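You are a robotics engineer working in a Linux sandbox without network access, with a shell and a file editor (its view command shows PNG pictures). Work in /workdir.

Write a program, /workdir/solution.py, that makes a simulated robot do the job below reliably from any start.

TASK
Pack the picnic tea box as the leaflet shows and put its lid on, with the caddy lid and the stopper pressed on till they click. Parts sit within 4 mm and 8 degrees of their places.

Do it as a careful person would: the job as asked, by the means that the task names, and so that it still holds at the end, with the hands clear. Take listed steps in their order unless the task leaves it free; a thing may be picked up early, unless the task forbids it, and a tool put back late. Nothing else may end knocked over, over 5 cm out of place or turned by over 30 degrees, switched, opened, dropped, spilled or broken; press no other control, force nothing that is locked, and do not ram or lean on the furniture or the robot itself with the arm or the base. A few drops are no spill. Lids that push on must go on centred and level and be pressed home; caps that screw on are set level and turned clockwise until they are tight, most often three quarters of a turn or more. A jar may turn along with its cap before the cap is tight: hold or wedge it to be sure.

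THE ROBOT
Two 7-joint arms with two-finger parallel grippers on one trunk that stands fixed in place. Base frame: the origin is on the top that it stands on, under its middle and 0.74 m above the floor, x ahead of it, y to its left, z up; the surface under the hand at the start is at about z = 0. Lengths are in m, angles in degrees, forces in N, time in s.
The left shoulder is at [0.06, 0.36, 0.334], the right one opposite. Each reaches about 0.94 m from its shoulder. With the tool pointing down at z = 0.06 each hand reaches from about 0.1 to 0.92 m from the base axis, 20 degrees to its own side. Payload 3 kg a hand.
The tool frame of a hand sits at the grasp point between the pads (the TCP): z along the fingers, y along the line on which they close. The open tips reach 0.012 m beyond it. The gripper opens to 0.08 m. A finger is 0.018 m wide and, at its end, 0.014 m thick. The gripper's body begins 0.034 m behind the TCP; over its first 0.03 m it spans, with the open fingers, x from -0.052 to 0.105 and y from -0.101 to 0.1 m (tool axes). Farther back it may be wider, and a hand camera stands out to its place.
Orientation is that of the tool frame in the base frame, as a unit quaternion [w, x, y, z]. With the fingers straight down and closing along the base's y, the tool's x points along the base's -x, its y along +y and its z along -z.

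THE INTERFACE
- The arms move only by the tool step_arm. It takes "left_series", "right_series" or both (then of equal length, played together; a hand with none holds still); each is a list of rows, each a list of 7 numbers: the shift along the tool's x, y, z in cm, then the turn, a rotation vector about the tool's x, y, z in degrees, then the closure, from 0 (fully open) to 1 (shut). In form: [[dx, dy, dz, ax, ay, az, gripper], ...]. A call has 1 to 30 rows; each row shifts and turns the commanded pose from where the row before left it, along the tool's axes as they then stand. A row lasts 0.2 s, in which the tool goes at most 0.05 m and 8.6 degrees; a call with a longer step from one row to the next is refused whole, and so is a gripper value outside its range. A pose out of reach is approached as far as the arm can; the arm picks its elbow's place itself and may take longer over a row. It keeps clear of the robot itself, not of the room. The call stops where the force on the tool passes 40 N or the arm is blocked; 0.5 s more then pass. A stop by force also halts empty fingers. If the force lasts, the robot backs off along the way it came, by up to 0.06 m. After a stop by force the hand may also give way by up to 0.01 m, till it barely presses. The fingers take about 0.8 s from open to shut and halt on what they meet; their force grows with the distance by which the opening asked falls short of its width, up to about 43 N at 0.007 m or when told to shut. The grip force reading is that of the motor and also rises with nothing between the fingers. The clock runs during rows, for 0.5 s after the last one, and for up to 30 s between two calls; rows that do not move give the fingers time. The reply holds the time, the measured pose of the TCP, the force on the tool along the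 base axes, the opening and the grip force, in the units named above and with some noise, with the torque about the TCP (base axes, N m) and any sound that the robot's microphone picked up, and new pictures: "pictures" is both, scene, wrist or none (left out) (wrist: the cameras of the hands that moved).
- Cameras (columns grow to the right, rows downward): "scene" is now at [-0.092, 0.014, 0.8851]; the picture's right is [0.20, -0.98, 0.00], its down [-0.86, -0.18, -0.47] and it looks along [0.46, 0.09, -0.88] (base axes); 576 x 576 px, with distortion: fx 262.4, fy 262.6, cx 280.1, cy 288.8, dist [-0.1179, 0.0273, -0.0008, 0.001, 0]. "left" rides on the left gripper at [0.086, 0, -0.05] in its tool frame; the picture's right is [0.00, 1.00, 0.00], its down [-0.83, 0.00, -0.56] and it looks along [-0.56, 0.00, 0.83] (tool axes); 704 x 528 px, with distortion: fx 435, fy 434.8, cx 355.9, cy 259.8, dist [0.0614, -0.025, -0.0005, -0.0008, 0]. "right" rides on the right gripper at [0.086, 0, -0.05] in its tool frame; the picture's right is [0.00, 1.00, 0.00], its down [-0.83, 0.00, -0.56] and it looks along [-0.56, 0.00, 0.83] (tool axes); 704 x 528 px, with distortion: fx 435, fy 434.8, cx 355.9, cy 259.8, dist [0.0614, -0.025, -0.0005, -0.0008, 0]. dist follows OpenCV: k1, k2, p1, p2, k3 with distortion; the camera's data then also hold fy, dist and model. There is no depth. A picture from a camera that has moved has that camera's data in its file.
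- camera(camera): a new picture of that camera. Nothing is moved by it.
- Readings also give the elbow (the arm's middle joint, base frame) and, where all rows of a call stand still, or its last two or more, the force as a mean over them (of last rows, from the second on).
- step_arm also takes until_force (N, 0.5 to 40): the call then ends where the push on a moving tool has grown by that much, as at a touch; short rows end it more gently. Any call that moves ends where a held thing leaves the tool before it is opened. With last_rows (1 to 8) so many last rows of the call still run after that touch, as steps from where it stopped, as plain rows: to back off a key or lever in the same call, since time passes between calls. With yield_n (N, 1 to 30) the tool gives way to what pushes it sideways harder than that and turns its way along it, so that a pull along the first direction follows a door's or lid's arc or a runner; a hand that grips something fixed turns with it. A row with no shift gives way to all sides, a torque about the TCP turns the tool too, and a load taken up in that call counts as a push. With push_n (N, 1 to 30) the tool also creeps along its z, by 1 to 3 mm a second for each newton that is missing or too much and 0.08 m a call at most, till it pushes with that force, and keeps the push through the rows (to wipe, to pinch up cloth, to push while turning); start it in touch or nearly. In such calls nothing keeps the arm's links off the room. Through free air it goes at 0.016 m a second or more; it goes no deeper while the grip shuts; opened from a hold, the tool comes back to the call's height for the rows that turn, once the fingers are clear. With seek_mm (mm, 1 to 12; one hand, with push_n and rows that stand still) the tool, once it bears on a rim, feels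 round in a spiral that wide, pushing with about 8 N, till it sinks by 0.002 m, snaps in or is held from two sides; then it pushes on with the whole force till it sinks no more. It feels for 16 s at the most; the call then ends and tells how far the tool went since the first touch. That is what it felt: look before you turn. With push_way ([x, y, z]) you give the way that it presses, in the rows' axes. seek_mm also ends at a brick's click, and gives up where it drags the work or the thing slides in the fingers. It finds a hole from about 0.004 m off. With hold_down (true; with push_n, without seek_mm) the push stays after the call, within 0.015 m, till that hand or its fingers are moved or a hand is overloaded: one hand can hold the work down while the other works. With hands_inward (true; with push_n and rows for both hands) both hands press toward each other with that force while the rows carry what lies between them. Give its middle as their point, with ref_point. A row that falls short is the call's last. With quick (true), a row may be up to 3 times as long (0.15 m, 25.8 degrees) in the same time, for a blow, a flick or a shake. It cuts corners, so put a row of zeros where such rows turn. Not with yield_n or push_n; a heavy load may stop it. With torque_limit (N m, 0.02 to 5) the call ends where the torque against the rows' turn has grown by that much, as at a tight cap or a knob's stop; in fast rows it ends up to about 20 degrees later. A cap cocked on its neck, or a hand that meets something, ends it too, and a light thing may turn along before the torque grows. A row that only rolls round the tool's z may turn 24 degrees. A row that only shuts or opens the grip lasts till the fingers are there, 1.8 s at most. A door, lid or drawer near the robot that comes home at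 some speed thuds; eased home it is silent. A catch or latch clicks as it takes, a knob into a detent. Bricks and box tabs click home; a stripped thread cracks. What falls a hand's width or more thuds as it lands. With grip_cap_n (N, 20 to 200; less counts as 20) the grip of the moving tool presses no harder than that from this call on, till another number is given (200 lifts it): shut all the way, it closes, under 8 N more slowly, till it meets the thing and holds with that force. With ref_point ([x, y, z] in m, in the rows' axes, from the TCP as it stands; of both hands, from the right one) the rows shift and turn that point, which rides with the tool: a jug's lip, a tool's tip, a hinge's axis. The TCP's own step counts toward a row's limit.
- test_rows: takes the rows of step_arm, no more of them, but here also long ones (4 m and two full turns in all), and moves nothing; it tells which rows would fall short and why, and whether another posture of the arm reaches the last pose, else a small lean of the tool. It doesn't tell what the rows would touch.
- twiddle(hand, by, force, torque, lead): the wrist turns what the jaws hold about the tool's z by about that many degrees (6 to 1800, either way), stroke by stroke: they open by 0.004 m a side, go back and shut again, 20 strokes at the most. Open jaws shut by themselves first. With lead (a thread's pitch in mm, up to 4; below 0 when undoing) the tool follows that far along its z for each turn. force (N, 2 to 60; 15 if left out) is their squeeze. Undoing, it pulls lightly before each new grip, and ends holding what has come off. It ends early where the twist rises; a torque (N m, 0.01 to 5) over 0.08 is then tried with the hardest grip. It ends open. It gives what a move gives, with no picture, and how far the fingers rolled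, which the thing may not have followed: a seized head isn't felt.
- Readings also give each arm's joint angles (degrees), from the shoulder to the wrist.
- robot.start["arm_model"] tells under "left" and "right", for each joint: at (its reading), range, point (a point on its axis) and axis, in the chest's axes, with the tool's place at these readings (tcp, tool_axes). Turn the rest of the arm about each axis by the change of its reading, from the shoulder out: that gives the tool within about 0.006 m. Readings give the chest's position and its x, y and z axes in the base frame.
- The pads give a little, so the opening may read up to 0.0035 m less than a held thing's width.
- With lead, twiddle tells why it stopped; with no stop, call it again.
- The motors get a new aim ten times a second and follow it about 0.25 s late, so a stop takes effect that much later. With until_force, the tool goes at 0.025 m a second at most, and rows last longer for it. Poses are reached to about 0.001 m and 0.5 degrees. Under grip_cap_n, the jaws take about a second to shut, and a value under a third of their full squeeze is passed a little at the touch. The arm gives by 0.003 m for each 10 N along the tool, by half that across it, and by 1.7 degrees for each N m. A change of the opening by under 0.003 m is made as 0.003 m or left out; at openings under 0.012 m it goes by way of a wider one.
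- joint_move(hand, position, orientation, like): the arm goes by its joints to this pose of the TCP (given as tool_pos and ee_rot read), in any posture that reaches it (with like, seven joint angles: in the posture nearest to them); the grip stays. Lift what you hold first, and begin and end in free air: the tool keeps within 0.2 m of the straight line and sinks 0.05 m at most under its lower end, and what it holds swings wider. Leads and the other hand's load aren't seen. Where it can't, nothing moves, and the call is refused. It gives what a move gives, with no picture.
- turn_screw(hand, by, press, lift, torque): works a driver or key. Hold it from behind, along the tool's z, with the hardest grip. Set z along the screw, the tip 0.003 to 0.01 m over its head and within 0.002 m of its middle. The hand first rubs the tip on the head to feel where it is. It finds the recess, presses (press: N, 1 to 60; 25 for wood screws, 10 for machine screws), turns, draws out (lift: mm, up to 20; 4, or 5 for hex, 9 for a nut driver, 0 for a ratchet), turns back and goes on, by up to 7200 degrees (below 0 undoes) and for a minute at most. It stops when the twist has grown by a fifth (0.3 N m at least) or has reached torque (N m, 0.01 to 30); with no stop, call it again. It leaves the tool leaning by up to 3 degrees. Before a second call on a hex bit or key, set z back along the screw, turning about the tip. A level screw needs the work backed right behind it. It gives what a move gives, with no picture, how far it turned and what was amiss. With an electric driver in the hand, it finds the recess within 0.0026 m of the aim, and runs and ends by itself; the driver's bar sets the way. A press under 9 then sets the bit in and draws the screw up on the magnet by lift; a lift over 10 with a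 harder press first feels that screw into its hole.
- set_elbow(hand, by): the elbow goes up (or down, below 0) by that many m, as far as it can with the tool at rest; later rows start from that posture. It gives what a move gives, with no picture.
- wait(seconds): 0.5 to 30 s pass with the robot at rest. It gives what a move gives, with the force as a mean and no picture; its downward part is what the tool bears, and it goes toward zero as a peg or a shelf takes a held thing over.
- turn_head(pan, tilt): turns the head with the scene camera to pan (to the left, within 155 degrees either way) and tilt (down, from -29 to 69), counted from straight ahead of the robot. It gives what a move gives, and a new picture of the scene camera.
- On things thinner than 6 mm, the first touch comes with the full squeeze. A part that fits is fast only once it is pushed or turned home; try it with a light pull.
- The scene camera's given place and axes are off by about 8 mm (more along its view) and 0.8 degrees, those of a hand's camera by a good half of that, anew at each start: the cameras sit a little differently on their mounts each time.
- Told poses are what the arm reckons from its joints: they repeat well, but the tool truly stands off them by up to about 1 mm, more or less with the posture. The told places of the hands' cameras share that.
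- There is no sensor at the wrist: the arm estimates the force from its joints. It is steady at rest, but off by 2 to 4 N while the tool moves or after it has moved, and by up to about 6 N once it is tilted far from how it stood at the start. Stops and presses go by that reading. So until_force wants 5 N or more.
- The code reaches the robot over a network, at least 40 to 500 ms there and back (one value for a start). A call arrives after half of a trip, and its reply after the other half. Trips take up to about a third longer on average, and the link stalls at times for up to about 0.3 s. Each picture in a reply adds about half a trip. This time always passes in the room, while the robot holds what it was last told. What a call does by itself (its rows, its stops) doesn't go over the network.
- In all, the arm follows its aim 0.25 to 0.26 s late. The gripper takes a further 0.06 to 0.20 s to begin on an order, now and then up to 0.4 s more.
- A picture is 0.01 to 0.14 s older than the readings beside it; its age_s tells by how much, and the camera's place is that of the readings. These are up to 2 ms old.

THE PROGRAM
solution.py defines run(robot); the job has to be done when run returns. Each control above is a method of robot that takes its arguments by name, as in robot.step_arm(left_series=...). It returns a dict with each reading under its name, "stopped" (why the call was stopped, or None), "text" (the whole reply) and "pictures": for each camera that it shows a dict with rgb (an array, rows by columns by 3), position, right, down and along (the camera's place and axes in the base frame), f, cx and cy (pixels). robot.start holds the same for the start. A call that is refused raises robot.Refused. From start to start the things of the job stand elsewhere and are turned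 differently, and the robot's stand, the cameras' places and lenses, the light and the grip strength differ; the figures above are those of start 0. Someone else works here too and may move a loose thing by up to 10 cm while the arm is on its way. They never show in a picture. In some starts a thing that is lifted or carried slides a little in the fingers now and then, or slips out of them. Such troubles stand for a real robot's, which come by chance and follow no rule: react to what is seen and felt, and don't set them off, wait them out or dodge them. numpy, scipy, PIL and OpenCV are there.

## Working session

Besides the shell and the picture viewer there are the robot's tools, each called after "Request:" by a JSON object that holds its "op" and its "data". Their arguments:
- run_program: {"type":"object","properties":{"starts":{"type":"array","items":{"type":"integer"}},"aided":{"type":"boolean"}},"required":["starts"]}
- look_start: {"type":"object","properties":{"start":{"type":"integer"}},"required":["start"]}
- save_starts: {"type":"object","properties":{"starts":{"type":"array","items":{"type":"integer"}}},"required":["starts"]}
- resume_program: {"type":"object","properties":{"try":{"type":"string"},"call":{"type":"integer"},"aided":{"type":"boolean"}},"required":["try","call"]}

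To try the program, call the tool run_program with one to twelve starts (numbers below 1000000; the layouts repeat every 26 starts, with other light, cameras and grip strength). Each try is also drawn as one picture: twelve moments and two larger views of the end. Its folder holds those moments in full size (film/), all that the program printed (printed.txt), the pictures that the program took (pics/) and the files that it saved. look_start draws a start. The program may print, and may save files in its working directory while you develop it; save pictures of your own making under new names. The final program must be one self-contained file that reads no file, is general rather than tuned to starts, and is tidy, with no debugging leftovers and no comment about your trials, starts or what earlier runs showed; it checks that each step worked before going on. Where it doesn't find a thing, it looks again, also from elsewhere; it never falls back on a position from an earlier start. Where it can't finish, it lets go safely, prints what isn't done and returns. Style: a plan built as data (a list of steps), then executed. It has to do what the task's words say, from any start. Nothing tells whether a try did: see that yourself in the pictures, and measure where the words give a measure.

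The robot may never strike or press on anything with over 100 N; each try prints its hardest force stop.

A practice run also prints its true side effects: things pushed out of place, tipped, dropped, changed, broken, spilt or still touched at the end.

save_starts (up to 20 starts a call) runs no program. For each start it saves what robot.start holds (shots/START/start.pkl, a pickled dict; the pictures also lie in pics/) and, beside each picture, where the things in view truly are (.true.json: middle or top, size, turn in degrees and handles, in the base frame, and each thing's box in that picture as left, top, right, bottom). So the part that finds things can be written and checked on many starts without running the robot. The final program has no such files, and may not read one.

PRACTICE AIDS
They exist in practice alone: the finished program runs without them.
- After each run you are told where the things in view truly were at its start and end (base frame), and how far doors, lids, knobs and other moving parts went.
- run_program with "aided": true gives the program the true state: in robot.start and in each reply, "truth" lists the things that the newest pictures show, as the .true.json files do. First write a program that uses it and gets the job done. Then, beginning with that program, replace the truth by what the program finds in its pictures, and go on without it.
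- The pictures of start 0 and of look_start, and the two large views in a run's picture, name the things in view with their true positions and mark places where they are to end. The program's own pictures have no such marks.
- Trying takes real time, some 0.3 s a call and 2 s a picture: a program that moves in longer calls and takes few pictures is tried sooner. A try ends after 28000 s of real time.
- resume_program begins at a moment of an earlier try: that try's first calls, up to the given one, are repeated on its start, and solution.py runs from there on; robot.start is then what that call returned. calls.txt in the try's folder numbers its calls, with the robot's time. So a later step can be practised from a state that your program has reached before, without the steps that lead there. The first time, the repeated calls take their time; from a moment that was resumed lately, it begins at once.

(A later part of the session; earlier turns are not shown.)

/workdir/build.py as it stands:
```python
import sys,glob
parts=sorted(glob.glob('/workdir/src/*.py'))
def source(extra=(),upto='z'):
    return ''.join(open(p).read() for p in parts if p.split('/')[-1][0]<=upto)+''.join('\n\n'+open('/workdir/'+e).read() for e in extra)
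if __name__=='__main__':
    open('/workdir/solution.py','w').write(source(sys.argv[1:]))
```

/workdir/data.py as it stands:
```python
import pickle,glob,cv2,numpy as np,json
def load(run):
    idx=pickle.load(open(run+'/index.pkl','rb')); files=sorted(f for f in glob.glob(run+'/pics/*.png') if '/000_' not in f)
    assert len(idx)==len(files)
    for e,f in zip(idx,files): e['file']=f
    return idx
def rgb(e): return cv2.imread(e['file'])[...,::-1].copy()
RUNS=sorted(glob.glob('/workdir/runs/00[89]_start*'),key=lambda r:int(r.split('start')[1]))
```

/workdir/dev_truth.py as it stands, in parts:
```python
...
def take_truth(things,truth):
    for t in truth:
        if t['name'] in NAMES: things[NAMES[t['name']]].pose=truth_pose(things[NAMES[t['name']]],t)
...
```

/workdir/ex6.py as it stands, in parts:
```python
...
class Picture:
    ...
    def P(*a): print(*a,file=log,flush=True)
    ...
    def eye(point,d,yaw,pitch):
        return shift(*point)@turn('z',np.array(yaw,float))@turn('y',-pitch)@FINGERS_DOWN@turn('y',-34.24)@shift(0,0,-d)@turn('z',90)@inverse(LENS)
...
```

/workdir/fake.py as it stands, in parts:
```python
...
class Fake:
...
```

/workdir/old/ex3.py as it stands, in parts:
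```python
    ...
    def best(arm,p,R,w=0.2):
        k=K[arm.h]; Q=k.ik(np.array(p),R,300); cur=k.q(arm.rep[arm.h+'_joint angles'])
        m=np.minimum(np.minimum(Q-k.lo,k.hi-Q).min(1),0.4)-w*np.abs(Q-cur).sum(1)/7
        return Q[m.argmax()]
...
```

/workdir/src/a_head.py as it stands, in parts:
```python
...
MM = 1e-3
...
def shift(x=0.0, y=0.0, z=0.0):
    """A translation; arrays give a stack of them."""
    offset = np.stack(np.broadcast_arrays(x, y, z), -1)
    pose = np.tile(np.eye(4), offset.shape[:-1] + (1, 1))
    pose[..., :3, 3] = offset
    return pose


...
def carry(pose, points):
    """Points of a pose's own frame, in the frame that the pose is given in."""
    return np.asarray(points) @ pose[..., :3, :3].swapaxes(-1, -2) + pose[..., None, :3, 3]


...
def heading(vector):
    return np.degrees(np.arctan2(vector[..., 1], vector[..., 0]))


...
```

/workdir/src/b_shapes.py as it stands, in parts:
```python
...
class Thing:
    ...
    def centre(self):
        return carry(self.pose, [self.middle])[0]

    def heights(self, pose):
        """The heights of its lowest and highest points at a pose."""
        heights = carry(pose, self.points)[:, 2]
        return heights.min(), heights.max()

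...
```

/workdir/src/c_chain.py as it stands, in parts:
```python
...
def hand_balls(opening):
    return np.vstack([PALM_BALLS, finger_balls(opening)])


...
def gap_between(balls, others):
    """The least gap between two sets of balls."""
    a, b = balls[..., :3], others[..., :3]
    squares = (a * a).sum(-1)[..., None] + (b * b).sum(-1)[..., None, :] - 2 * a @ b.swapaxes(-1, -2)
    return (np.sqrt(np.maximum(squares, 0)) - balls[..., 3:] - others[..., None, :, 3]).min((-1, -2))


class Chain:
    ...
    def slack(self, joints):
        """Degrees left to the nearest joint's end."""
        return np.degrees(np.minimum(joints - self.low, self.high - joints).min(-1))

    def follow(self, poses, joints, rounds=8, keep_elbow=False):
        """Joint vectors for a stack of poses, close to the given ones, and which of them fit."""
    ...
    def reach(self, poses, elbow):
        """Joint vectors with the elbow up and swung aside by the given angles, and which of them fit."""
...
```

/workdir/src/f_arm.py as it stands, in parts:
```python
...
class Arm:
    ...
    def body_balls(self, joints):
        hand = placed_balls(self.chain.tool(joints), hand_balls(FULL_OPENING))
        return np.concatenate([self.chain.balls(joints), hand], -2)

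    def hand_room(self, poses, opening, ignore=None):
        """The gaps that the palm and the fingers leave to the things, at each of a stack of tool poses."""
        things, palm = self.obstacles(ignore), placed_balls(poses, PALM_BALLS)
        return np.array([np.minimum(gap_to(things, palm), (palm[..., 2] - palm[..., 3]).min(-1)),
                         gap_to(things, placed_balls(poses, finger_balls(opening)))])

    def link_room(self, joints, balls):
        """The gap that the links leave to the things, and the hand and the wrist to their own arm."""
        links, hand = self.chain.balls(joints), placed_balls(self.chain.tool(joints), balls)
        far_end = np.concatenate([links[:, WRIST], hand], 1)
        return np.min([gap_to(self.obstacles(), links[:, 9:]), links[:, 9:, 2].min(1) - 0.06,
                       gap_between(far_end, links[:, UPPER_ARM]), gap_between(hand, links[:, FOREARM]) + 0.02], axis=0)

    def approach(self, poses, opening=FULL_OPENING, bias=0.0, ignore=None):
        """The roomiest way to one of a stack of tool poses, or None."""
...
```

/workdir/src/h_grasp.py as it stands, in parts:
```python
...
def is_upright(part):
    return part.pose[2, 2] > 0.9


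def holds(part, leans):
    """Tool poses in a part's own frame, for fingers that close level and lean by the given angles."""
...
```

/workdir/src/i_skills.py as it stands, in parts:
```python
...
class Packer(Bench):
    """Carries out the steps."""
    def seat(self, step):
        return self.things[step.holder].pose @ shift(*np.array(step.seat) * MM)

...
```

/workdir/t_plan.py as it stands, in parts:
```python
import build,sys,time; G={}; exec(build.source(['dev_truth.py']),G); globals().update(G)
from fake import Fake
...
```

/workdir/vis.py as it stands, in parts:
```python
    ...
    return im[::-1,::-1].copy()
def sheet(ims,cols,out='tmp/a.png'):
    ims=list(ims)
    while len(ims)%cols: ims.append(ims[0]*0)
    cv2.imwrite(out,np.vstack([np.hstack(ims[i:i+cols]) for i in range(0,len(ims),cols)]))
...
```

```bash
cd /workdir && cat /tmp/bash_jobs.1000/7e7d6362a12b/std*; python -c "
import pickle
a=pickle.load(open('tmp/stands0.pkl','rb')); a.update(pickle.load(open('tmp/stands1.pkl','rb'))); pickle.dump(a,open('tmp/stands.pkl','wb'))"
export OMP_NUM_THREADS=1 OPENBLAS_NUM_THREADS=1; (python t_plan.py $(seq 0 2 25) > tmp/o0 2>&1 & python t_plan.py $(seq 1 2 25) > tmp/o1 2>&1; wait; sort -n tmp/o0 tmp/o1)
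```

```text
 0 L1.42/ 5 B1.64/ 4/0 L1.74/ 2 lid1.73/1 tra1.63/1 bow1.53/0 sco1.78/1 sta1.77/-1 cad1.54/0 cad1.77/0 fla1.35/1 whi1.42/0 tub1.42/0 sto1.40/1 71
 2 L1.54/ 3 B1.71/10/0 L1.74/ 2 lid1.88/1 tra1.68/1 bow1.54/1 sco1.33/1 sta1.75/-1 cad1.62/1 cad1.59/1 fla1.45/2 whi1.19/2 tub1.61/0 sto1.79/1 66
 4 L1.53/ 5 B1.71/ 3/0 L1.72/ 2 lid1.80/1 tra1.67/1 bow1.39/1 sco1.71/1 sta1.76/-1 cad1.75/1 cad1.72/1 fla1.38/1 whi1.34/2 tub1.70/2 sto1.76/1 75
 6 L1.33/ 8 B1.65/ 7/0 L1.83/ 3 lid1.79/1 tra1.51/1 bow1.37/0 sco1.81/0 sta1.76/-1 cad1.58/1 cad1.44/1 fla1.52/1 whi1.37/0 tub1.40/1 sto1.71/1 81
 8 L1.53/ 5 B1.59/ 5/0 L1.62/ 6 lid1.65/4 tra1.61/4 bow1.52/3 sco1.78/4 sta1.78/-1 cad1.53/1 cad1.69/3 fla1.44/2 whi1.40/2 tub1.48/4 sto1.50/1 72
10 L1.52/ 4 B1.67/ 4/0 L1.64/ 3 lid1.58/1 tra1.66/2 bow1.50/0 sco1.53/1 sta1.76/-1 cad1.70/1 cad1.54/2 fla1.36/2 whi1.40/0 tub1.65/1 sto1.62/1 77
12 L1.40/ 0 B1.77/ 8/0 L1.81/ 1 lid1.63/1 tra1.39/1 bow1.39/0 sco1.59/2 sta1.78/-1 cad1.74/1 cad1.63/1 fla1.41/1 whi1.43/1 tub1.12/2 sto1.76/2 70
14 L1.35/ 5 B1.69/ 3/0 L1.74/ 1 lid1.61/1 tra1.65/1 bow1.57/1 sco1.58/4 sta1.78/-1 cad1.69/2 cad1.51/0 fla1.26/3 whi1.50/1 tub1.63/2 sto1.55/2 53
16 L1.60/ 6 B1.55/ 7/0 L1.66/ 3 lid1.77/5 tra1.59/5 bow1.32/2 sco1.45/3 sta1.48/-1 cad1.43/2 cad1.38/2 fla1.30/2 whi1.21/1 tub1.26/2 sto1.49/1 46
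18 L1.57/ 4 B1.56/ 4/0 L1.81/ 2 lid1.75/1 tra1.58/1 bow1.44/0 sco1.75/0 sta1.76/-1 cad1.64/0 cad1.62/1 fla1.65/2 whi1.38/2 tub1.56/0 sto1.71/2 46
20 L1.54/ 6 B1.57/ 9/0 L1.84/ 1 lid1.67/0 tra1.49/1 bow0.78/16 sco1.75/1 sta1.74/-1 cad1.61/1 cad1.47/0 fla1.44/1 whi1.42/0 tub1.41/1 sto1.67/2 49
22 L1.65/ 6 B1.54/ 4/0 L1.78/ 1 lid1.74/2 tra1.71/2 bow1.28/1 sco1.61/1 sta1.83/-1 cad1.64/1 cad1.48/1 fla1.54/2 whi1.14/1 tub1.25/1 sto1.50/2 53
 1 L1.74/ 6 B1.67/ 6/0 L1.67/ 3 lid1.51/4 tra1.56/1 bow1.46/0 sco1.64/1 sta1.79/-1 cad1.68/2 cad1.55/1 fla1.44/0 whi1.12/2 tub1.42/1 sto1.54/1 71
 3 L1.27/ 7 B1.60/ 7/0 L1.53/ 3 lid1.81/1 tra1.59/2 bow1.41/1 sco1.73/1 sta1.82/-1 cad1.76/2 cad1.30/0 fla1.32/1 whi1.38/1 tub1.50/1 sto1.79/1 68
 5 L1.27/ 8 B1.61/ 4/0 L1.68/ 2 lid1.52/1 tra1.53/2 bow1.29/0 sco1.70/1 sta1.79/-1 cad1.78/0 cad1.59/1 fla1.54/1 whi1.40/1 tub1.19/0 sto1.60/2 73
 7 L1.55/12 B1.73/10/0 L1.86/ 3 lid1.60/1 tra1.64/1 bow1.53/1 sco1.23/1 sta1.78/-1 cad1.72/1 cad1.56/1 fla1.65/0 whi1.46/1 tub1.61/1 sto1.50/1 77
 9 L1.52/ 4 B1.62/ 5/0 L1.78/ 3 lid1.68/1 tra1.60/2 bow1.41/1 sco1.68/1 sta1.81/-1 cad1.66/1 cad1.62/1 fla1.56/1 whi1.49/1 tub1.19/1 sto1.70/2 77
11 L1.29/ 8 B1.56/ 4/0 L1.65/ 4 lid1.71/0 tra1.73/2 bow0.82/16 sco1.58/0 sta1.80/-1 cad1.66/0 cad1.81/1 fla1.52/0 whi1.21/0 tub1.27/2 sto1.53/1 79
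13 L1.59/ 4 B1.69/ 3/0 L1.88/ 2 lid1.62/1 tra1.64/1 bow1.50/1 sco1.68/1 sta1.78/-1 cad1.71/1 cad1.60/1 fla1.37/1 whi1.40/1 tub1.52/0 sto1.71/1 76
15 L1.35/ 2 B1.69/ 4/0 L1.57/ 2 lid1.70/1 tra1.60/1 bow1.41/1 sco1.71/2 sta1.80/-1 cad1.72/2 cad1.68/1 fla1.55/2 whi1.35/1 tub1.78/1 sto1.57/2 55
17 L1.49/ 5 B1.61/ 7/0 L1.90/ 2 lid1.73/0 tra1.48/1 bow1.38/1 sco1.72/1 sta1.77/-1 cad1.58/2 cad1.40/0 fla1.31/1 whi1.36/1 tub1.08/671 sto1.74/1 45
19 L1.50/ 1 B1.75/ 2/1 L1.75/ 1 lid1.82/0 tra1.67/1 bow1.51/1 sco1.64/2 sta1.80/-1 cad1.71/1 cad1.56/0 fla1.17/2 whi1.39/2 tub1.53/0 sto1.71/2 48
21 L1.39/ 3 B1.60/ 4/0 L1.69/ 2 lid1.60/1 tra1.69/2 bow1.53/0 sco1.72/1 sta1.78/-1 cad1.50/2 cad1.56/1 fla1.29/1 whi1.40/1 tub1.60/0 sto1.60/2 48
23 L1.76/ 8 B1.45/ 5/179 L1.85/ 2 lid1.69/2 tra1.67/1 bow1.51/1 sco1.70/1 sta1.82/-1 cad1.63/1 cad1.56/1 fla1.18/0 whi1.39/1 tub1.30/1 sto1.42/1 50
 0 33 | r 0 11.1 | l 0  9.9 | r 0 10.3 | r 0 11.0 | r 0 10.8 | l15  8.7 | r52  7.8 | r 0  8.9 | l 0 11.7 | SCOO!!!! | l30  9.8 8
 1 33 | l 0 11.0 | r 0  9.8 | r 0  9.0 | l 0 10.9 | l 0 11.2 | l 0 10.0 | r20  8.8 | r 0  9.0 | l 0 11.9 | r 0 10.5 | LID!!!! 5
 2 33 | r 0 10.5 | r 0 10.4 | l 0  9.9 | r 0 10.9 | l 0 11.2 | l 0 10.0 | STOP!!!! | l 0  9.9 | l 0 11.9 | r 0 10.7 | l30 10.4 3
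 3 33 | l 0 11.2 | r 0  9.9 | CADD!!!! | l 0 10.5 | l 0 11.2 | l 0  9.9 | STOP!!!! | r 0  8.8 | l 0 11.9 | r30  8.9 | r45 10.1 7
 4 33 | l 0 11.1 | r 0 10.4 | l 0 10.3 | l 0 10.6 | l15 10.3 | l15  8.5 | STOP!!!! | l 0  9.9 | l 0 11.9 | l 0 10.7 | l30 10.3 5
 5 33 | l 0 10.7 | l15  9.8 | r15  9.3 | l 0 10.9 | r30  9.7 | r 0  9.1 | r20  8.8 | r 0  9.4 | l 0 11.9 | r 0  9.7 | r 0 11.2 10
 6 33 | l 0 11.2 | l 0 10.2 | l 0 10.2 | r 0 11.0 | l 0 11.2 | r 0 10.0 | r24  9.6 | l 0 10.0 | l 0 11.9 | SCOO!!!! | l45  8.8 5
 7 33 | l 0 10.1 | r15  9.4 | CADD!!!! | l15  9.8 | r 0 11.2 | r 0  9.8 | r20  8.3 | r 0  9.7 | l 0 11.9 | r 0 10.0 | l 0 11.5 13
 8 33 | r 0 11.0 | l15  8.7 | r 0 10.3 | r 0 10.5 | r 0 10.5 | r15  8.8 | r24  9.2 | r 0  9.0 | l 0 10.8 | SCOO!!!! | l30 10.0 7
 9 33 | l 0 11.0 | l 0 10.0 | l 0 10.0 | l 0 11.0 | r30  9.9 | r 0  9.9 | r24  8.1 | r 0  9.3 | l 0 12.0 | SCOO!!!! | r 0 11.6 8
10 33 | l 0 11.1 | r 0 10.3 | CADD!!!! | l 0 11.0 | r15 10.1 | l 0  9.7 | r20  9.0 | r 0  9.3 | l 0 12.0 | r 0 10.8 | r 0 11.9 8
11 33 | l 0 11.1 | l 0 10.3 | r 0 10.3 | l 0 11.0 | r30  9.7 | r 0  9.2 | r20  8.2 | r15  9.4 | r 0 11.9 | SCOO!!!! | r 0 11.2 6
12 33 | l 0 11.1 | l 0 10.4 | l 0 10.3 | r 0 10.9 | l 0 11.2 | l 0  9.4 | r20  8.6 | r 0  8.8 | l 0 11.4 | SCOO!!!! | r 0 11.4 5
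13 33 | l 0 10.4 | r 0 10.1 | r 0 10.2 | l 0 10.6 | l 0 10.8 | FLAS!!!! | STOP!!!! | r 0  9.8 | l 0 11.9 | r 0 10.7 | r 0 11.9 3
14 33 | l 0 10.7 | r15  9.3 | CADD!!!! | r 0 10.2 | r 0 11.0 | FLAS!!!! | STOP!!!! | r 0  9.3 | l 0 11.9 | r 0 10.0 | l 0 11.3 6
15 33 | l 0 11.2 | r 0  9.8 | r 0  9.3 | l15  9.8 | l 0 10.8 | r 0 10.0 | STOP!!!! | r 0  9.3 | l 0 11.9 | r 0 10.4 | r 0 10.9 7
16 33 | r 0 11.1 | l15  8.4 | r 0  9.1 | r 0 10.9 | l15  9.6 | r 0  8.5 | l24  8.9 | r 0  8.0 | r 0 11.5 | r 0 10.4 | l45  9.9 8
17 33 | l 0 11.1 | l15  9.0 | l 0 10.1 | r 0 11.0 | l 0 10.9 | r 0 10.0 | r20  9.2 | l 0  9.9 | l 0 10.8 | r 0 10.8 | r 0 11.5 5
18 33 | r 0 11.2 | r 0 10.0 | r15  8.9 | l 0 10.2 | l30  9.5 | r 0 10.1 | STOP!!!! | l 0  9.9 | l 0 11.9 | r 0 10.8 | r 0 10.5 5
19 33 | BOWL!!!! | r 0 10.1 | l 0 10.0 | l 0 10.9 | r 0 11.2 | FLAS!!!! | r24  9.8 | r 0  9.3 | l 0 11.9 | r 0 10.8 | r 0 11.7 7
20 33 | l 0 10.7 | r 0 10.4 | CADD!!!! | l 0 11.0 | l 0 11.2 | l 0  9.8 | r20  9.0 | r15  9.2 | l 0 11.9 | l 0 10.8 | r 0 11.3 6
21 33 | BOWL!!!! | r 0  8.3 | r 0  9.8 | l15  9.7 | l 0 11.2 | r15  8.5 | r24  9.5 | r15  9.2 | l 0 11.8 | SCOO!!!! | r 0 11.2 9
22 33 | r 0 10.8 | r 0  9.8 | CADD!!!! | r 0 11.0 | r 0 11.2 | r 0  9.9 | STOP!!!! | r 0  9.4 | l 0 11.8 | l 0 10.0 | l30  9.5 6
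23 33 | l 0 11.1 | r 0 10.0 | r15  8.0 | l 0 11.0 | r 0 10.7 | FLAS!!!! | r24  9.9 | r 0  9.8 | l 0 11.9 | r 0 10.7 | r 0 11.8 4
24 33 | r 0 11.2 | l15  9.2 | l 0  9.9 | r 0 11.0 | l 0 11.1 | FLAS!!!! | r24  9.0 | r 0  9.9 | l 0 11.9 | r 0 10.8 | l30 10.3 8
25 33 | l 0 10.9 | l 0 10.2 | r15  9.0 | r 0 11.0 | r 0 11.2 | FLAS!!!! | r24  9.9 | r 0 10.0 | l 0 11.9 | l 0  9.8 | l45  8.5 6
```

```bash
cd /workdir && cat > t_why.py <<'E'
import build,sys,time; G={}; exec(build.source(['dev_truth.py']),G); globals().update(G)
from fake import Fake
from data import *
np.set_printoptions(precision=2,suppress=True,linewidth=220)
STANDS=pickle.load(open('tmp/stands.pkl','rb'))
def setup(i,name):
    r=Fake(i,G); p=Packer(r); T=p.things; take_truth(T,r.start['truth'])
    if i<24:
        for e in load(RUNS[i])[:10][::-1]: take_truth(T,e['truth'])
        for n,pose in STANDS[i].items(): T[n].pose=pose
    else: T['stand'].pose=shift(0.4,-0.6)
    for step in PLAN[:6]+[PLAN[6].by_way_of]+PLAN[6:]:
        if step.part==name: return p,T[name],step
        T[step.part].pose=p.seat(step)
if __name__=='__main__':
  for a in sys.argv[1:]:
    name,ids=a.split(':')
    for i in map(int,ids.split(',')):
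        p,part,step=setup(i,name); op=GRASPS[name].opening*MM; spins=part.spins if is_upright(part) else np.eye(4)[None]
        line='%2d %s at %s yaw %d to %s'%(i,name,part.centre[:2],heading(part.pose[:3,0 if is_upright(part) else 2]),p.seat(step)[:2,3])
        for arm in p.arms:
            H=list(holds(part,(0,15,-15,30,-30,45,-45,60,-60) if is_upright(part) else (-52,-24,-20,0,20,24,52)))
            line+=' || %s pick %s put %s'%(arm.name[0],sorted({l for l,t in H if arm.approach(part.pose@spins@t,op,ignore=part)}),sorted({l for l,t in H if arm.approach(p.seat(step)@part.spins@t,op,ignore=part)}))
        print(line.replace(', ',','),flush=True)
E
python t_why.py "scoop case:0,6,8,9,11,12,21" lid:1,3,6,16 stopper:2,3,4,13,14,15,18,22 "caddy lid:3,7,10,14,20,22" flask:13,14,19,23,24,25 bowl:19,21
```

```text
 0 scoop case at [ 0.5  -0.04] yaw 80 to [0.32 0.13] || l pick [] put [-15,0,15,30] || r pick [] put [-15,0,15,30]
 6 scoop case at [ 0.48 -0.08] yaw -177 to [0.43 0.11] || l pick [] put [-15,0,15,30] || r pick [] put [-15,0,15,30]
 8 scoop case at [0.43 0.28] yaw -82 to [0.28 0.21] || l pick [] put [-15,15,30] || r pick [] put [-15,0,15,30]
 9 scoop case at [ 0.54 -0.37] yaw 106 to [ 0.38 -0.07] || l pick [] put [-15,0,15,30] || r pick [] put [-15,0,15,30]
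11 scoop case at [ 0.27 -0.34] yaw 85 to [ 0.36 -0.13] || l pick [] put [-15,0,15,30] || r pick [] put [-15,0,15,30]
12 scoop case at [ 0.4  -0.01] yaw 160 to [0.44 0.13] || l pick [] put [-15,0,15,30] || r pick [] put [-15,0,15,30]
21 scoop case at [ 0.57 -0.55] yaw 168 to [ 0.34 -0.19] || l pick [] put [-15,0,15,30] || r pick [] put [-15,0,15,30]
 1 lid at [0.13 0.18] yaw 24 to [ 0.36 -0.06] || l pick [] put [-30,-15,0,15,30,45,60] || r pick [] put [-30,-15,0,15,30,45,60]
 3 lid at [0.18 0.21] yaw -170 to [ 0.23 -0.07] || l pick [45,60] put [-30,-15,0,15,30,45,60] || r pick [45,60] put [-30,-15,0,15,30,45,60]
 6 lid at [0.24 0.32] yaw -86 to [0.43 0.11] || l pick [45,60] put [-30,-15,0,15,30,45,60] || r pick [] put [-30,-15,0,15,30,45,60]
16 lid at [0.34 0.47] yaw 3 to [0.19 0.15] || l pick [-30,-15,0,15,30,45,60] put [45,60] || r pick [] put [-30,-15,0,15,30,45,60]
 2 stopper at [0.5  0.09] yaw -59 to [ 0.36 -0.19] || l pick [] put [-52,-24,-20,52] || r pick [] put [-52,-24,-20,52]
 3 stopper at [ 0.5  -0.15] yaw 54 to [ 0.36 -0.5 ] || l pick [52] put [] || r pick [52] put [-52,-24,-20,52]
 4 stopper at [ 0.32 -0.06] yaw 111 to [ 0.36 -0.3 ] || l pick [-24,-20,20,24,52] put [-52,-24,-20,52] || r pick [-24,-20,20,24,52] put [-52,-24,-20,52]
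13 stopper at [ 0.51 -0.37] yaw -63 to [ 0.36 -0.6 ] || l pick [] put [] || r pick [] put [-52,-24,-20,52]
14 stopper at [ 0.24 -0.53] yaw -152 to [ 0.36 -0.6 ] || l pick [] put [] || r pick [52] put [-52,-24,-20,52]
15 stopper at [ 0.5  -0.28] yaw 158 to [ 0.36 -0.5 ] || l pick [20,24] put [] || r pick [20,24] put [-52,-24,-20,52]
18 stopper at [ 0.38 -0.36] yaw -132 to [ 0.36 -0.3 ] || l pick [-24,-20,0,20,24,52] put [-52,-24,-20,52] || r pick [-24,-20,0,20,24,52] put [-52,-24,-20,52]
22 stopper at [ 0.26 -0.25] yaw -87 to [ 0.36 -0.2 ] || l pick [-24,-20,0,20,24,52] put [-52,-24,-20,52] || r pick [52] put [-52,-24,-20,52]
 3 caddy lid at [ 0.13 -0.51] yaw 54 to [ 0.27 -0.08] || l pick [] put [-15,0,15] || r pick [45] put [-15,0,15]
 7 caddy lid at [ 0.17 -0.44] yaw 49 to [ 0.34 -0.24] || l pick [] put [-15,0,15] || r pick [45] put [-15,15]
10 caddy lid at [ 0.19 -0.32] yaw 160 to [ 0.38 -0.12] || l pick [] put [-15,0,15] || r pick [45] put [-15,0,15]
14 caddy lid at [ 0.19 -0.29] yaw -19 to [ 0.31 -0.18] || l pick [] put [-15,0,15] || r pick [] put [-15,15]
20 caddy lid at [ 0.16 -0.43] yaw 16 to [0.36 0.05] || l pick [] put [-15,0,15] || r pick [] put [-15,0,15]
22 caddy lid at [ 0.18 -0.29] yaw -179 to [0.37 0.23] || l pick [] put [-15,0,15] || r pick [] put [-15,0,15]
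13 flask at [ 0.2  -0.47] yaw -18 to [ 0.45 -0.12] || l pick [] put [-15,0,15] || r pick [-45,30,45,60] put [-15,0,15]
14 flask at [ 0.1 -0.5] yaw -131 to [ 0.4  -0.23] || l pick [] put [-15,0,15] || r pick [-45,45,60] put [-15,0,15]
19 flask at [ 0.14 -0.53] yaw -5 to [ 0.46 -0.13] || l pick [] put [-15,0,15] || r pick [-45,-30,30,45,60] put [-15,0,15]
23 flask at [ 0.1  -0.47] yaw -175 to [ 0.45 -0.11] || l pick [] put [-15,0,15] || r pick [60] put [-15,0,15]
24 flask at [ 0.15 -0.21] yaw 178 to [0.45 0.14] || l pick [-45,-30,-15,30,45,60] put [0,15] || r pick [-45,45,60] put [-15,0,15]
25 flask at [ 0.25 -0.34] yaw 79 to [0.51 0.06] || l pick [-45,-30,60] put [-15,0,15] || r pick [-45,45,60] put [-15,0,15]
19 bowl at [ 0.25 -0.41] yaw -133 to [ 0.36 -0.1 ] || l pick [-45,-30,45,60] put [-15,0,15] || r pick [-45,-30,30,45,60] put [-15,0,15]
21 bowl at [ 0.23 -0.44] yaw 118 to [ 0.34 -0.15] || l pick [] put [-15,0,15] || r pick [-45,-30,30,45,60] put [-15,0,15]
```

```bash
cd /workdir && cat > t3.py <<'E'
from t_why import *
ims=[]
for a in sys.argv[1:]:
    name,ids=a.split(':')
    for i in map(int,ids.split(',')):
        p,part,step=setup(i,name); S=760; c=part.centre
        im=np.full((380,380,3),255,np.uint8)
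        px=lambda P:np.round(np.stack([190-(P[...,1]-c[1])*S,190-(P[...,0]-c[0])*S],-1)).astype(np.int32)
        for t in sorted([t for t in p.arms[0].scene if t.pose is not None],key=lambda t:t.heights(t.pose)[1]):
            for l in t.lofts:
                h=cv2.convexHull(px(carry(t.pose,l.quads.reshape(-1,3)))); top=carry(t.pose,l.quads.reshape(-1,3))[:,2].max(); g=int(230-min(top,0.2)*800)
                cv2.fillPoly(im,[h],(0,0,255) if t is part else (g,g,g)); cv2.polylines(im,[h],True,(0,0,0))
        cv2.circle(im,(190,190),int(0.101*S),(255,0,0)); cv2.putText(im,'%d %s'%(i,name),(3,14),0,0.5,(0,120,0),2); cv2.rectangle(im,(0,0),(379,379),(0,0,0)); ims.append(im)
while len(ims)%4: ims.append(ims[0]*0)
cv2.imwrite('tmp/a.png',np.vstack([np.hstack(ims[i:i+4]) for i in range(0,len(ims),4)]))
E
python t3.py "scoop case:0,6,8,9,11,12,21" lid:1,3,6 stopper:2,13,14 "caddy lid:14,20,22"
```

```text
(no output)
```

View /workdir/tmp/a.png

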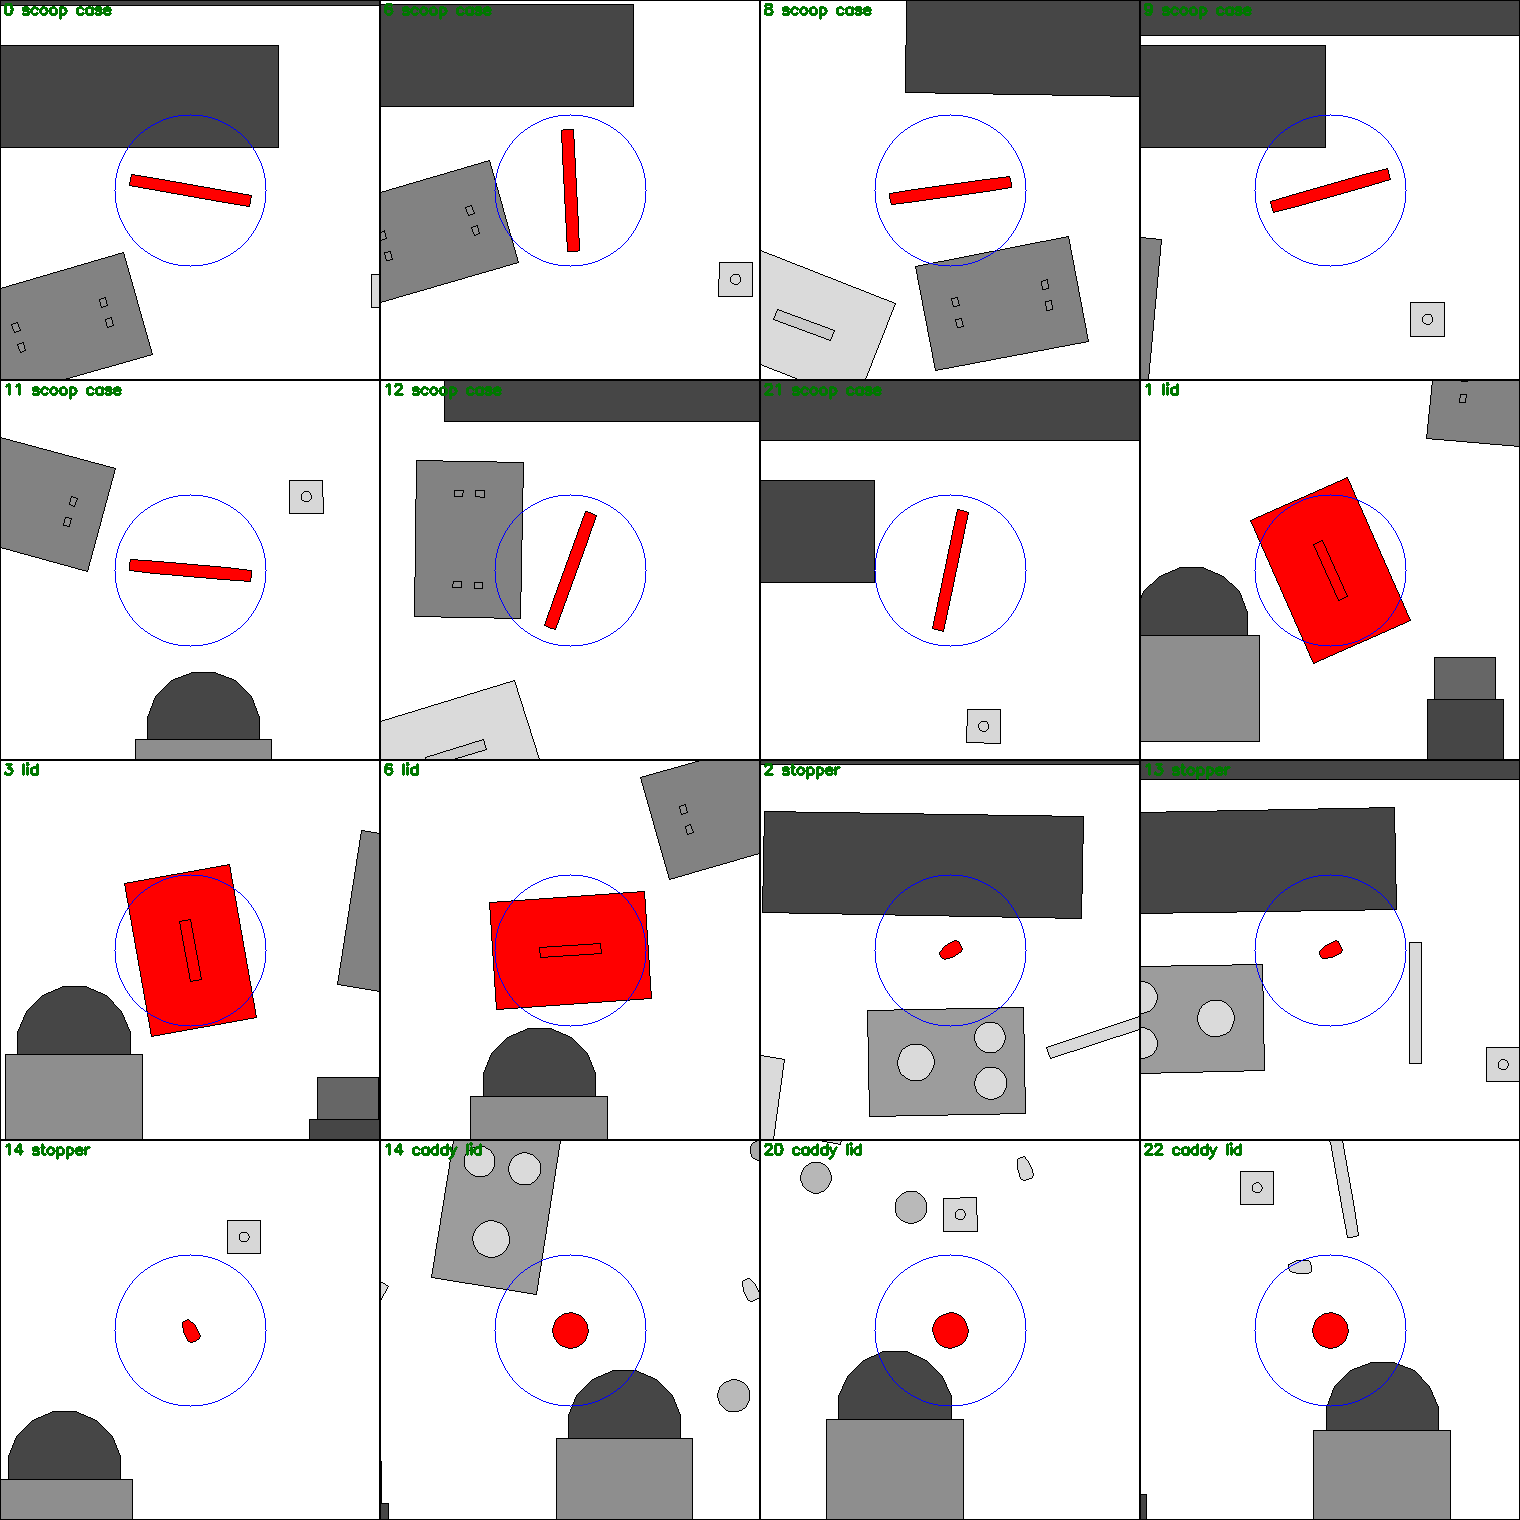

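```bash
cd /workdir && cat > t4.py <<'E'
from t_why import *
for a in sys.argv[1:]:
    name,ids=a.split(':')
    for i in map(int,ids.split(',')):
        p,part,step=setup(i,name); op=GRASPS[name].opening*MM; spins=part.spins if is_upright(part) else np.eye(4)[None]
        for arm in p.arms:
          for hov in (0.2,0.1):
            H=list(holds(part,range(-60,61,5))); poses=np.vstack([part.pose@spins@t for l,t in H]); lean=np.repeat([l for l,t in H],len(spins))
            room=arm.hand_room(poses,op,part).min(0); k=room>0; poses,lean,room=poses[k],lean[k],room[k]; best=(-9,)
            for el in np.radians([0,35,-35,70,-70,100,-100]):
                if not len(poses): break
                up=shift(z=hov-poses[:,2,3])@poses
                hv,f=arm.chain.reach(up,np.full(len(poses),el)); hw,_=arm.chain.follow(shift(z=(hov-poses[:,2,3])/2)@poses,hv); lo,f2=arm.chain.follow(poses,hw); f&=f2
                if not f.any(): continue
                hv,lo=hv[f],lo[f]; b=hand_balls(op)
                M=np.array([room[f]*1000,arm.chain.slack(hv),arm.chain.slack(lo),arm.link_room(hv,b)*1000,arm.link_room(lo,b)*1000,1000*gap_between(np.concatenate([arm.body_balls(hv),arm.body_balls(lo)],1),arm.other.body_balls(arm.other.parked))]).T
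                sc=((M-[1,4,4,10,10,60])/[3,4,4,10,10,20]).min(1); j=sc.argmax()
                if sc[j]>best[0]: best=(sc[j].round(1),'lean',lean[f][j],'el',round(np.degrees(el)),'room,slackH,slackL,linkH,linkL,apart',M[j].round(),np.degrees(lo[j]).round())
            print(i,name,arm.name,hov,*best)
E
python t4.py "caddy lid:14,20,22,7" lid:1 flask:23 "scoop case:11"
```

```text
14 caddy lid left 0.2 -0.9 lean -15 el -70 room,slackH,slackL,linkH,linkL,apart [ 0. 47. 34. 50. 50. 43.] [ -29.   65.  -51. -102.   70.  145.   -7.]
14 caddy lid left 0.1 -0.8 lean -15 el 0 room,slackH,slackL,linkH,linkL,apart [ 0. 56. 49. 33. 45. 44.] [ -77.   44.   -3. -107.  -21.  164.   50.]
14 caddy lid right 0.2 -3.2 lean -15 el 70 room,slackH,slackL,linkH,linkL,apart [  0.  -9.  -7.  -5.  20. 360.] [  -1.  -82.  130. -181.  115.   92.  109.]
14 caddy lid right 0.1 -2.2 lean -5 el -35 room,slackH,slackL,linkH,linkL,apart [  2.   1.  -1. -12.  -9. 373.] [  93.   18.  -36. -175.  141.  162. -154.]
20 caddy lid left 0.2 -3.5 lean -30 el 0 room,slackH,slackL,linkH,linkL,apart [  4.  40.  19.  50.  50. -11.] [-76.  80.  -1. -37. -32. 115. 102.]
20 caddy lid left 0.1 -1.2 lean -30 el -35 room,slackH,slackL,linkH,linkL,apart [ 4. 27. 16. 50. 50. 36.] [-64.  83. -34. -38.   4. 118.  93.]
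20 caddy lid right 0.2 0.8 lean 55 el 35 room,slackH,slackL,linkH,linkL,apart [  3.   7.  11.  23.  50. 444.] [ -79.   26.   30. -163.  -18.  128.   17.]
20 caddy lid right 0.1 0.6 lean 55 el 0 room,slackH,slackL,linkH,linkL,apart [  3.   6.  11.  44.  50. 500.] [ -32.   22.   -0. -163.   -4.  130.    0.]
22 caddy lid left 0.2 -0.0 lean -30 el 0 room,slackH,slackL,linkH,linkL,apart [ 6. 63. 54. 45. 50. 59.] [ -73.   45.   -7. -104.  -57.  156.  109.]
22 caddy lid left 0.1 -0.0 lean -30 el 0 room,slackH,slackL,linkH,linkL,apart [ 4. 60. 50. 50. 50. 59.] [-73.  49.  -2. -95. -43. 135. 123.]
22 caddy lid right 0.2 0.6 lean 55 el 0 room,slackH,slackL,linkH,linkL,apart [  3.   6.  11.  48.  50. 373.] [  46.   22.   -2. -163.  -17.  130.    1.]
22 caddy lid right 0.1 0.5 lean 55 el 70 room,slackH,slackL,linkH,linkL,apart [  3.   6.  14.  50.  50. 381.] [ -15.   36.   45. -160.  -48.  113.   25.]
7 caddy lid left 0.2 -3.2 lean -30 el -35 room,slackH,slackL,linkH,linkL,apart [ 6. 35. 13. 50. 16. -4.] [-66.  86. -32. -32.   3. 116.  91.]
7 caddy lid left 0.1 -0.9 lean -30 el -35 room,slackH,slackL,linkH,linkL,apart [ 6. 26. 13. 50. 16. 42.] [-65.  86. -34. -32.   4. 116.  91.]
7 caddy lid right 0.2 0.8 lean 55 el 70 room,slackH,slackL,linkH,linkL,apart [  3.   8.  14.  19.  26. 314.] [-136.  -39.  133. -160.   33.  122.  -35.]
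7 caddy lid right 0.1 0.8 lean 55 el -100 room,slackH,slackL,linkH,linkL,apart [  3.   7.  13.  32.  50. 507.] [  78.  -33. -138. -161.  -24.  125.   28.]
1 lid left 0.2 -0.8 lean 60 el -35 room,slackH,slackL,linkH,linkL,apart [ 11.   1.   8.  16.  50. 408.] [  12.   27.  -38. -166.  -43.  137.   -7.]
1 lid left 0.1 0.1 lean 5 el 100 room,slackH,slackL,linkH,linkL,apart [ 15.   4.   7.  13.  50. 336.] [ -76.   13.   21. -167.  124.  180.  -23.]
1 lid right 0.2 -1.0 lean 45 el 0 room,slackH,slackL,linkH,linkL,apart [15. 40. 48.  9.  9. 40.] [  92.   32.   -2. -126.  -90.  141.  -31.]
1 lid right 0.1 -0.0 lean 60 el 0 room,slackH,slackL,linkH,linkL,apart [11. 55. 46. 50. 50. 59.] [ 69.  53.   0. -90.  38.  92.  25.]
23 flask left 0.2 -9
23 flask left 0.1 -9
23 flask right 0.2 0.9 lean 60 el 35 room,slackH,slackL,linkH,linkL,apart [ 28.   7.  10.  26.  49. 487.] [-109.   18.   34. -164.  -12.  118.   11.]
23 flask right 0.1 1.0 lean 60 el -70 room,slackH,slackL,linkH,linkL,apart [ 28.   8.  11.  22.  49. 481.] [  -4.   27.  -52. -163.   27.  113.  -22.]
11 scoop case left 0.2 -0.9 lean 35 el 0 room,slackH,slackL,linkH,linkL,apart [13.  0. 22. 47.  6. 57.] [-64.  55. -16. -93. -58. 179. -97.]
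11 scoop case left 0.1 -0.1 lean 20 el -70 room,slackH,slackL,linkH,linkL,apart [36. 22. 16. 50.  9. 57.] [-23.  83. -64. -87.  87. 135. 166.]
11 scoop case right 0.2 -0.6 lean 55 el 70 room,slackH,slackL,linkH,linkL,apart [  2.   2.  10.  14.  50. 314.] [-121.  -68.  118. -164.  102.   65.   -9.]
11 scoop case right 0.1 -0.7 lean 55 el -100 room,slackH,slackL,linkH,linkL,apart [  2.   1.  10.  34.  50. 484.] [  34.   37.  -50. -164.   88.   98.  -12.]
```

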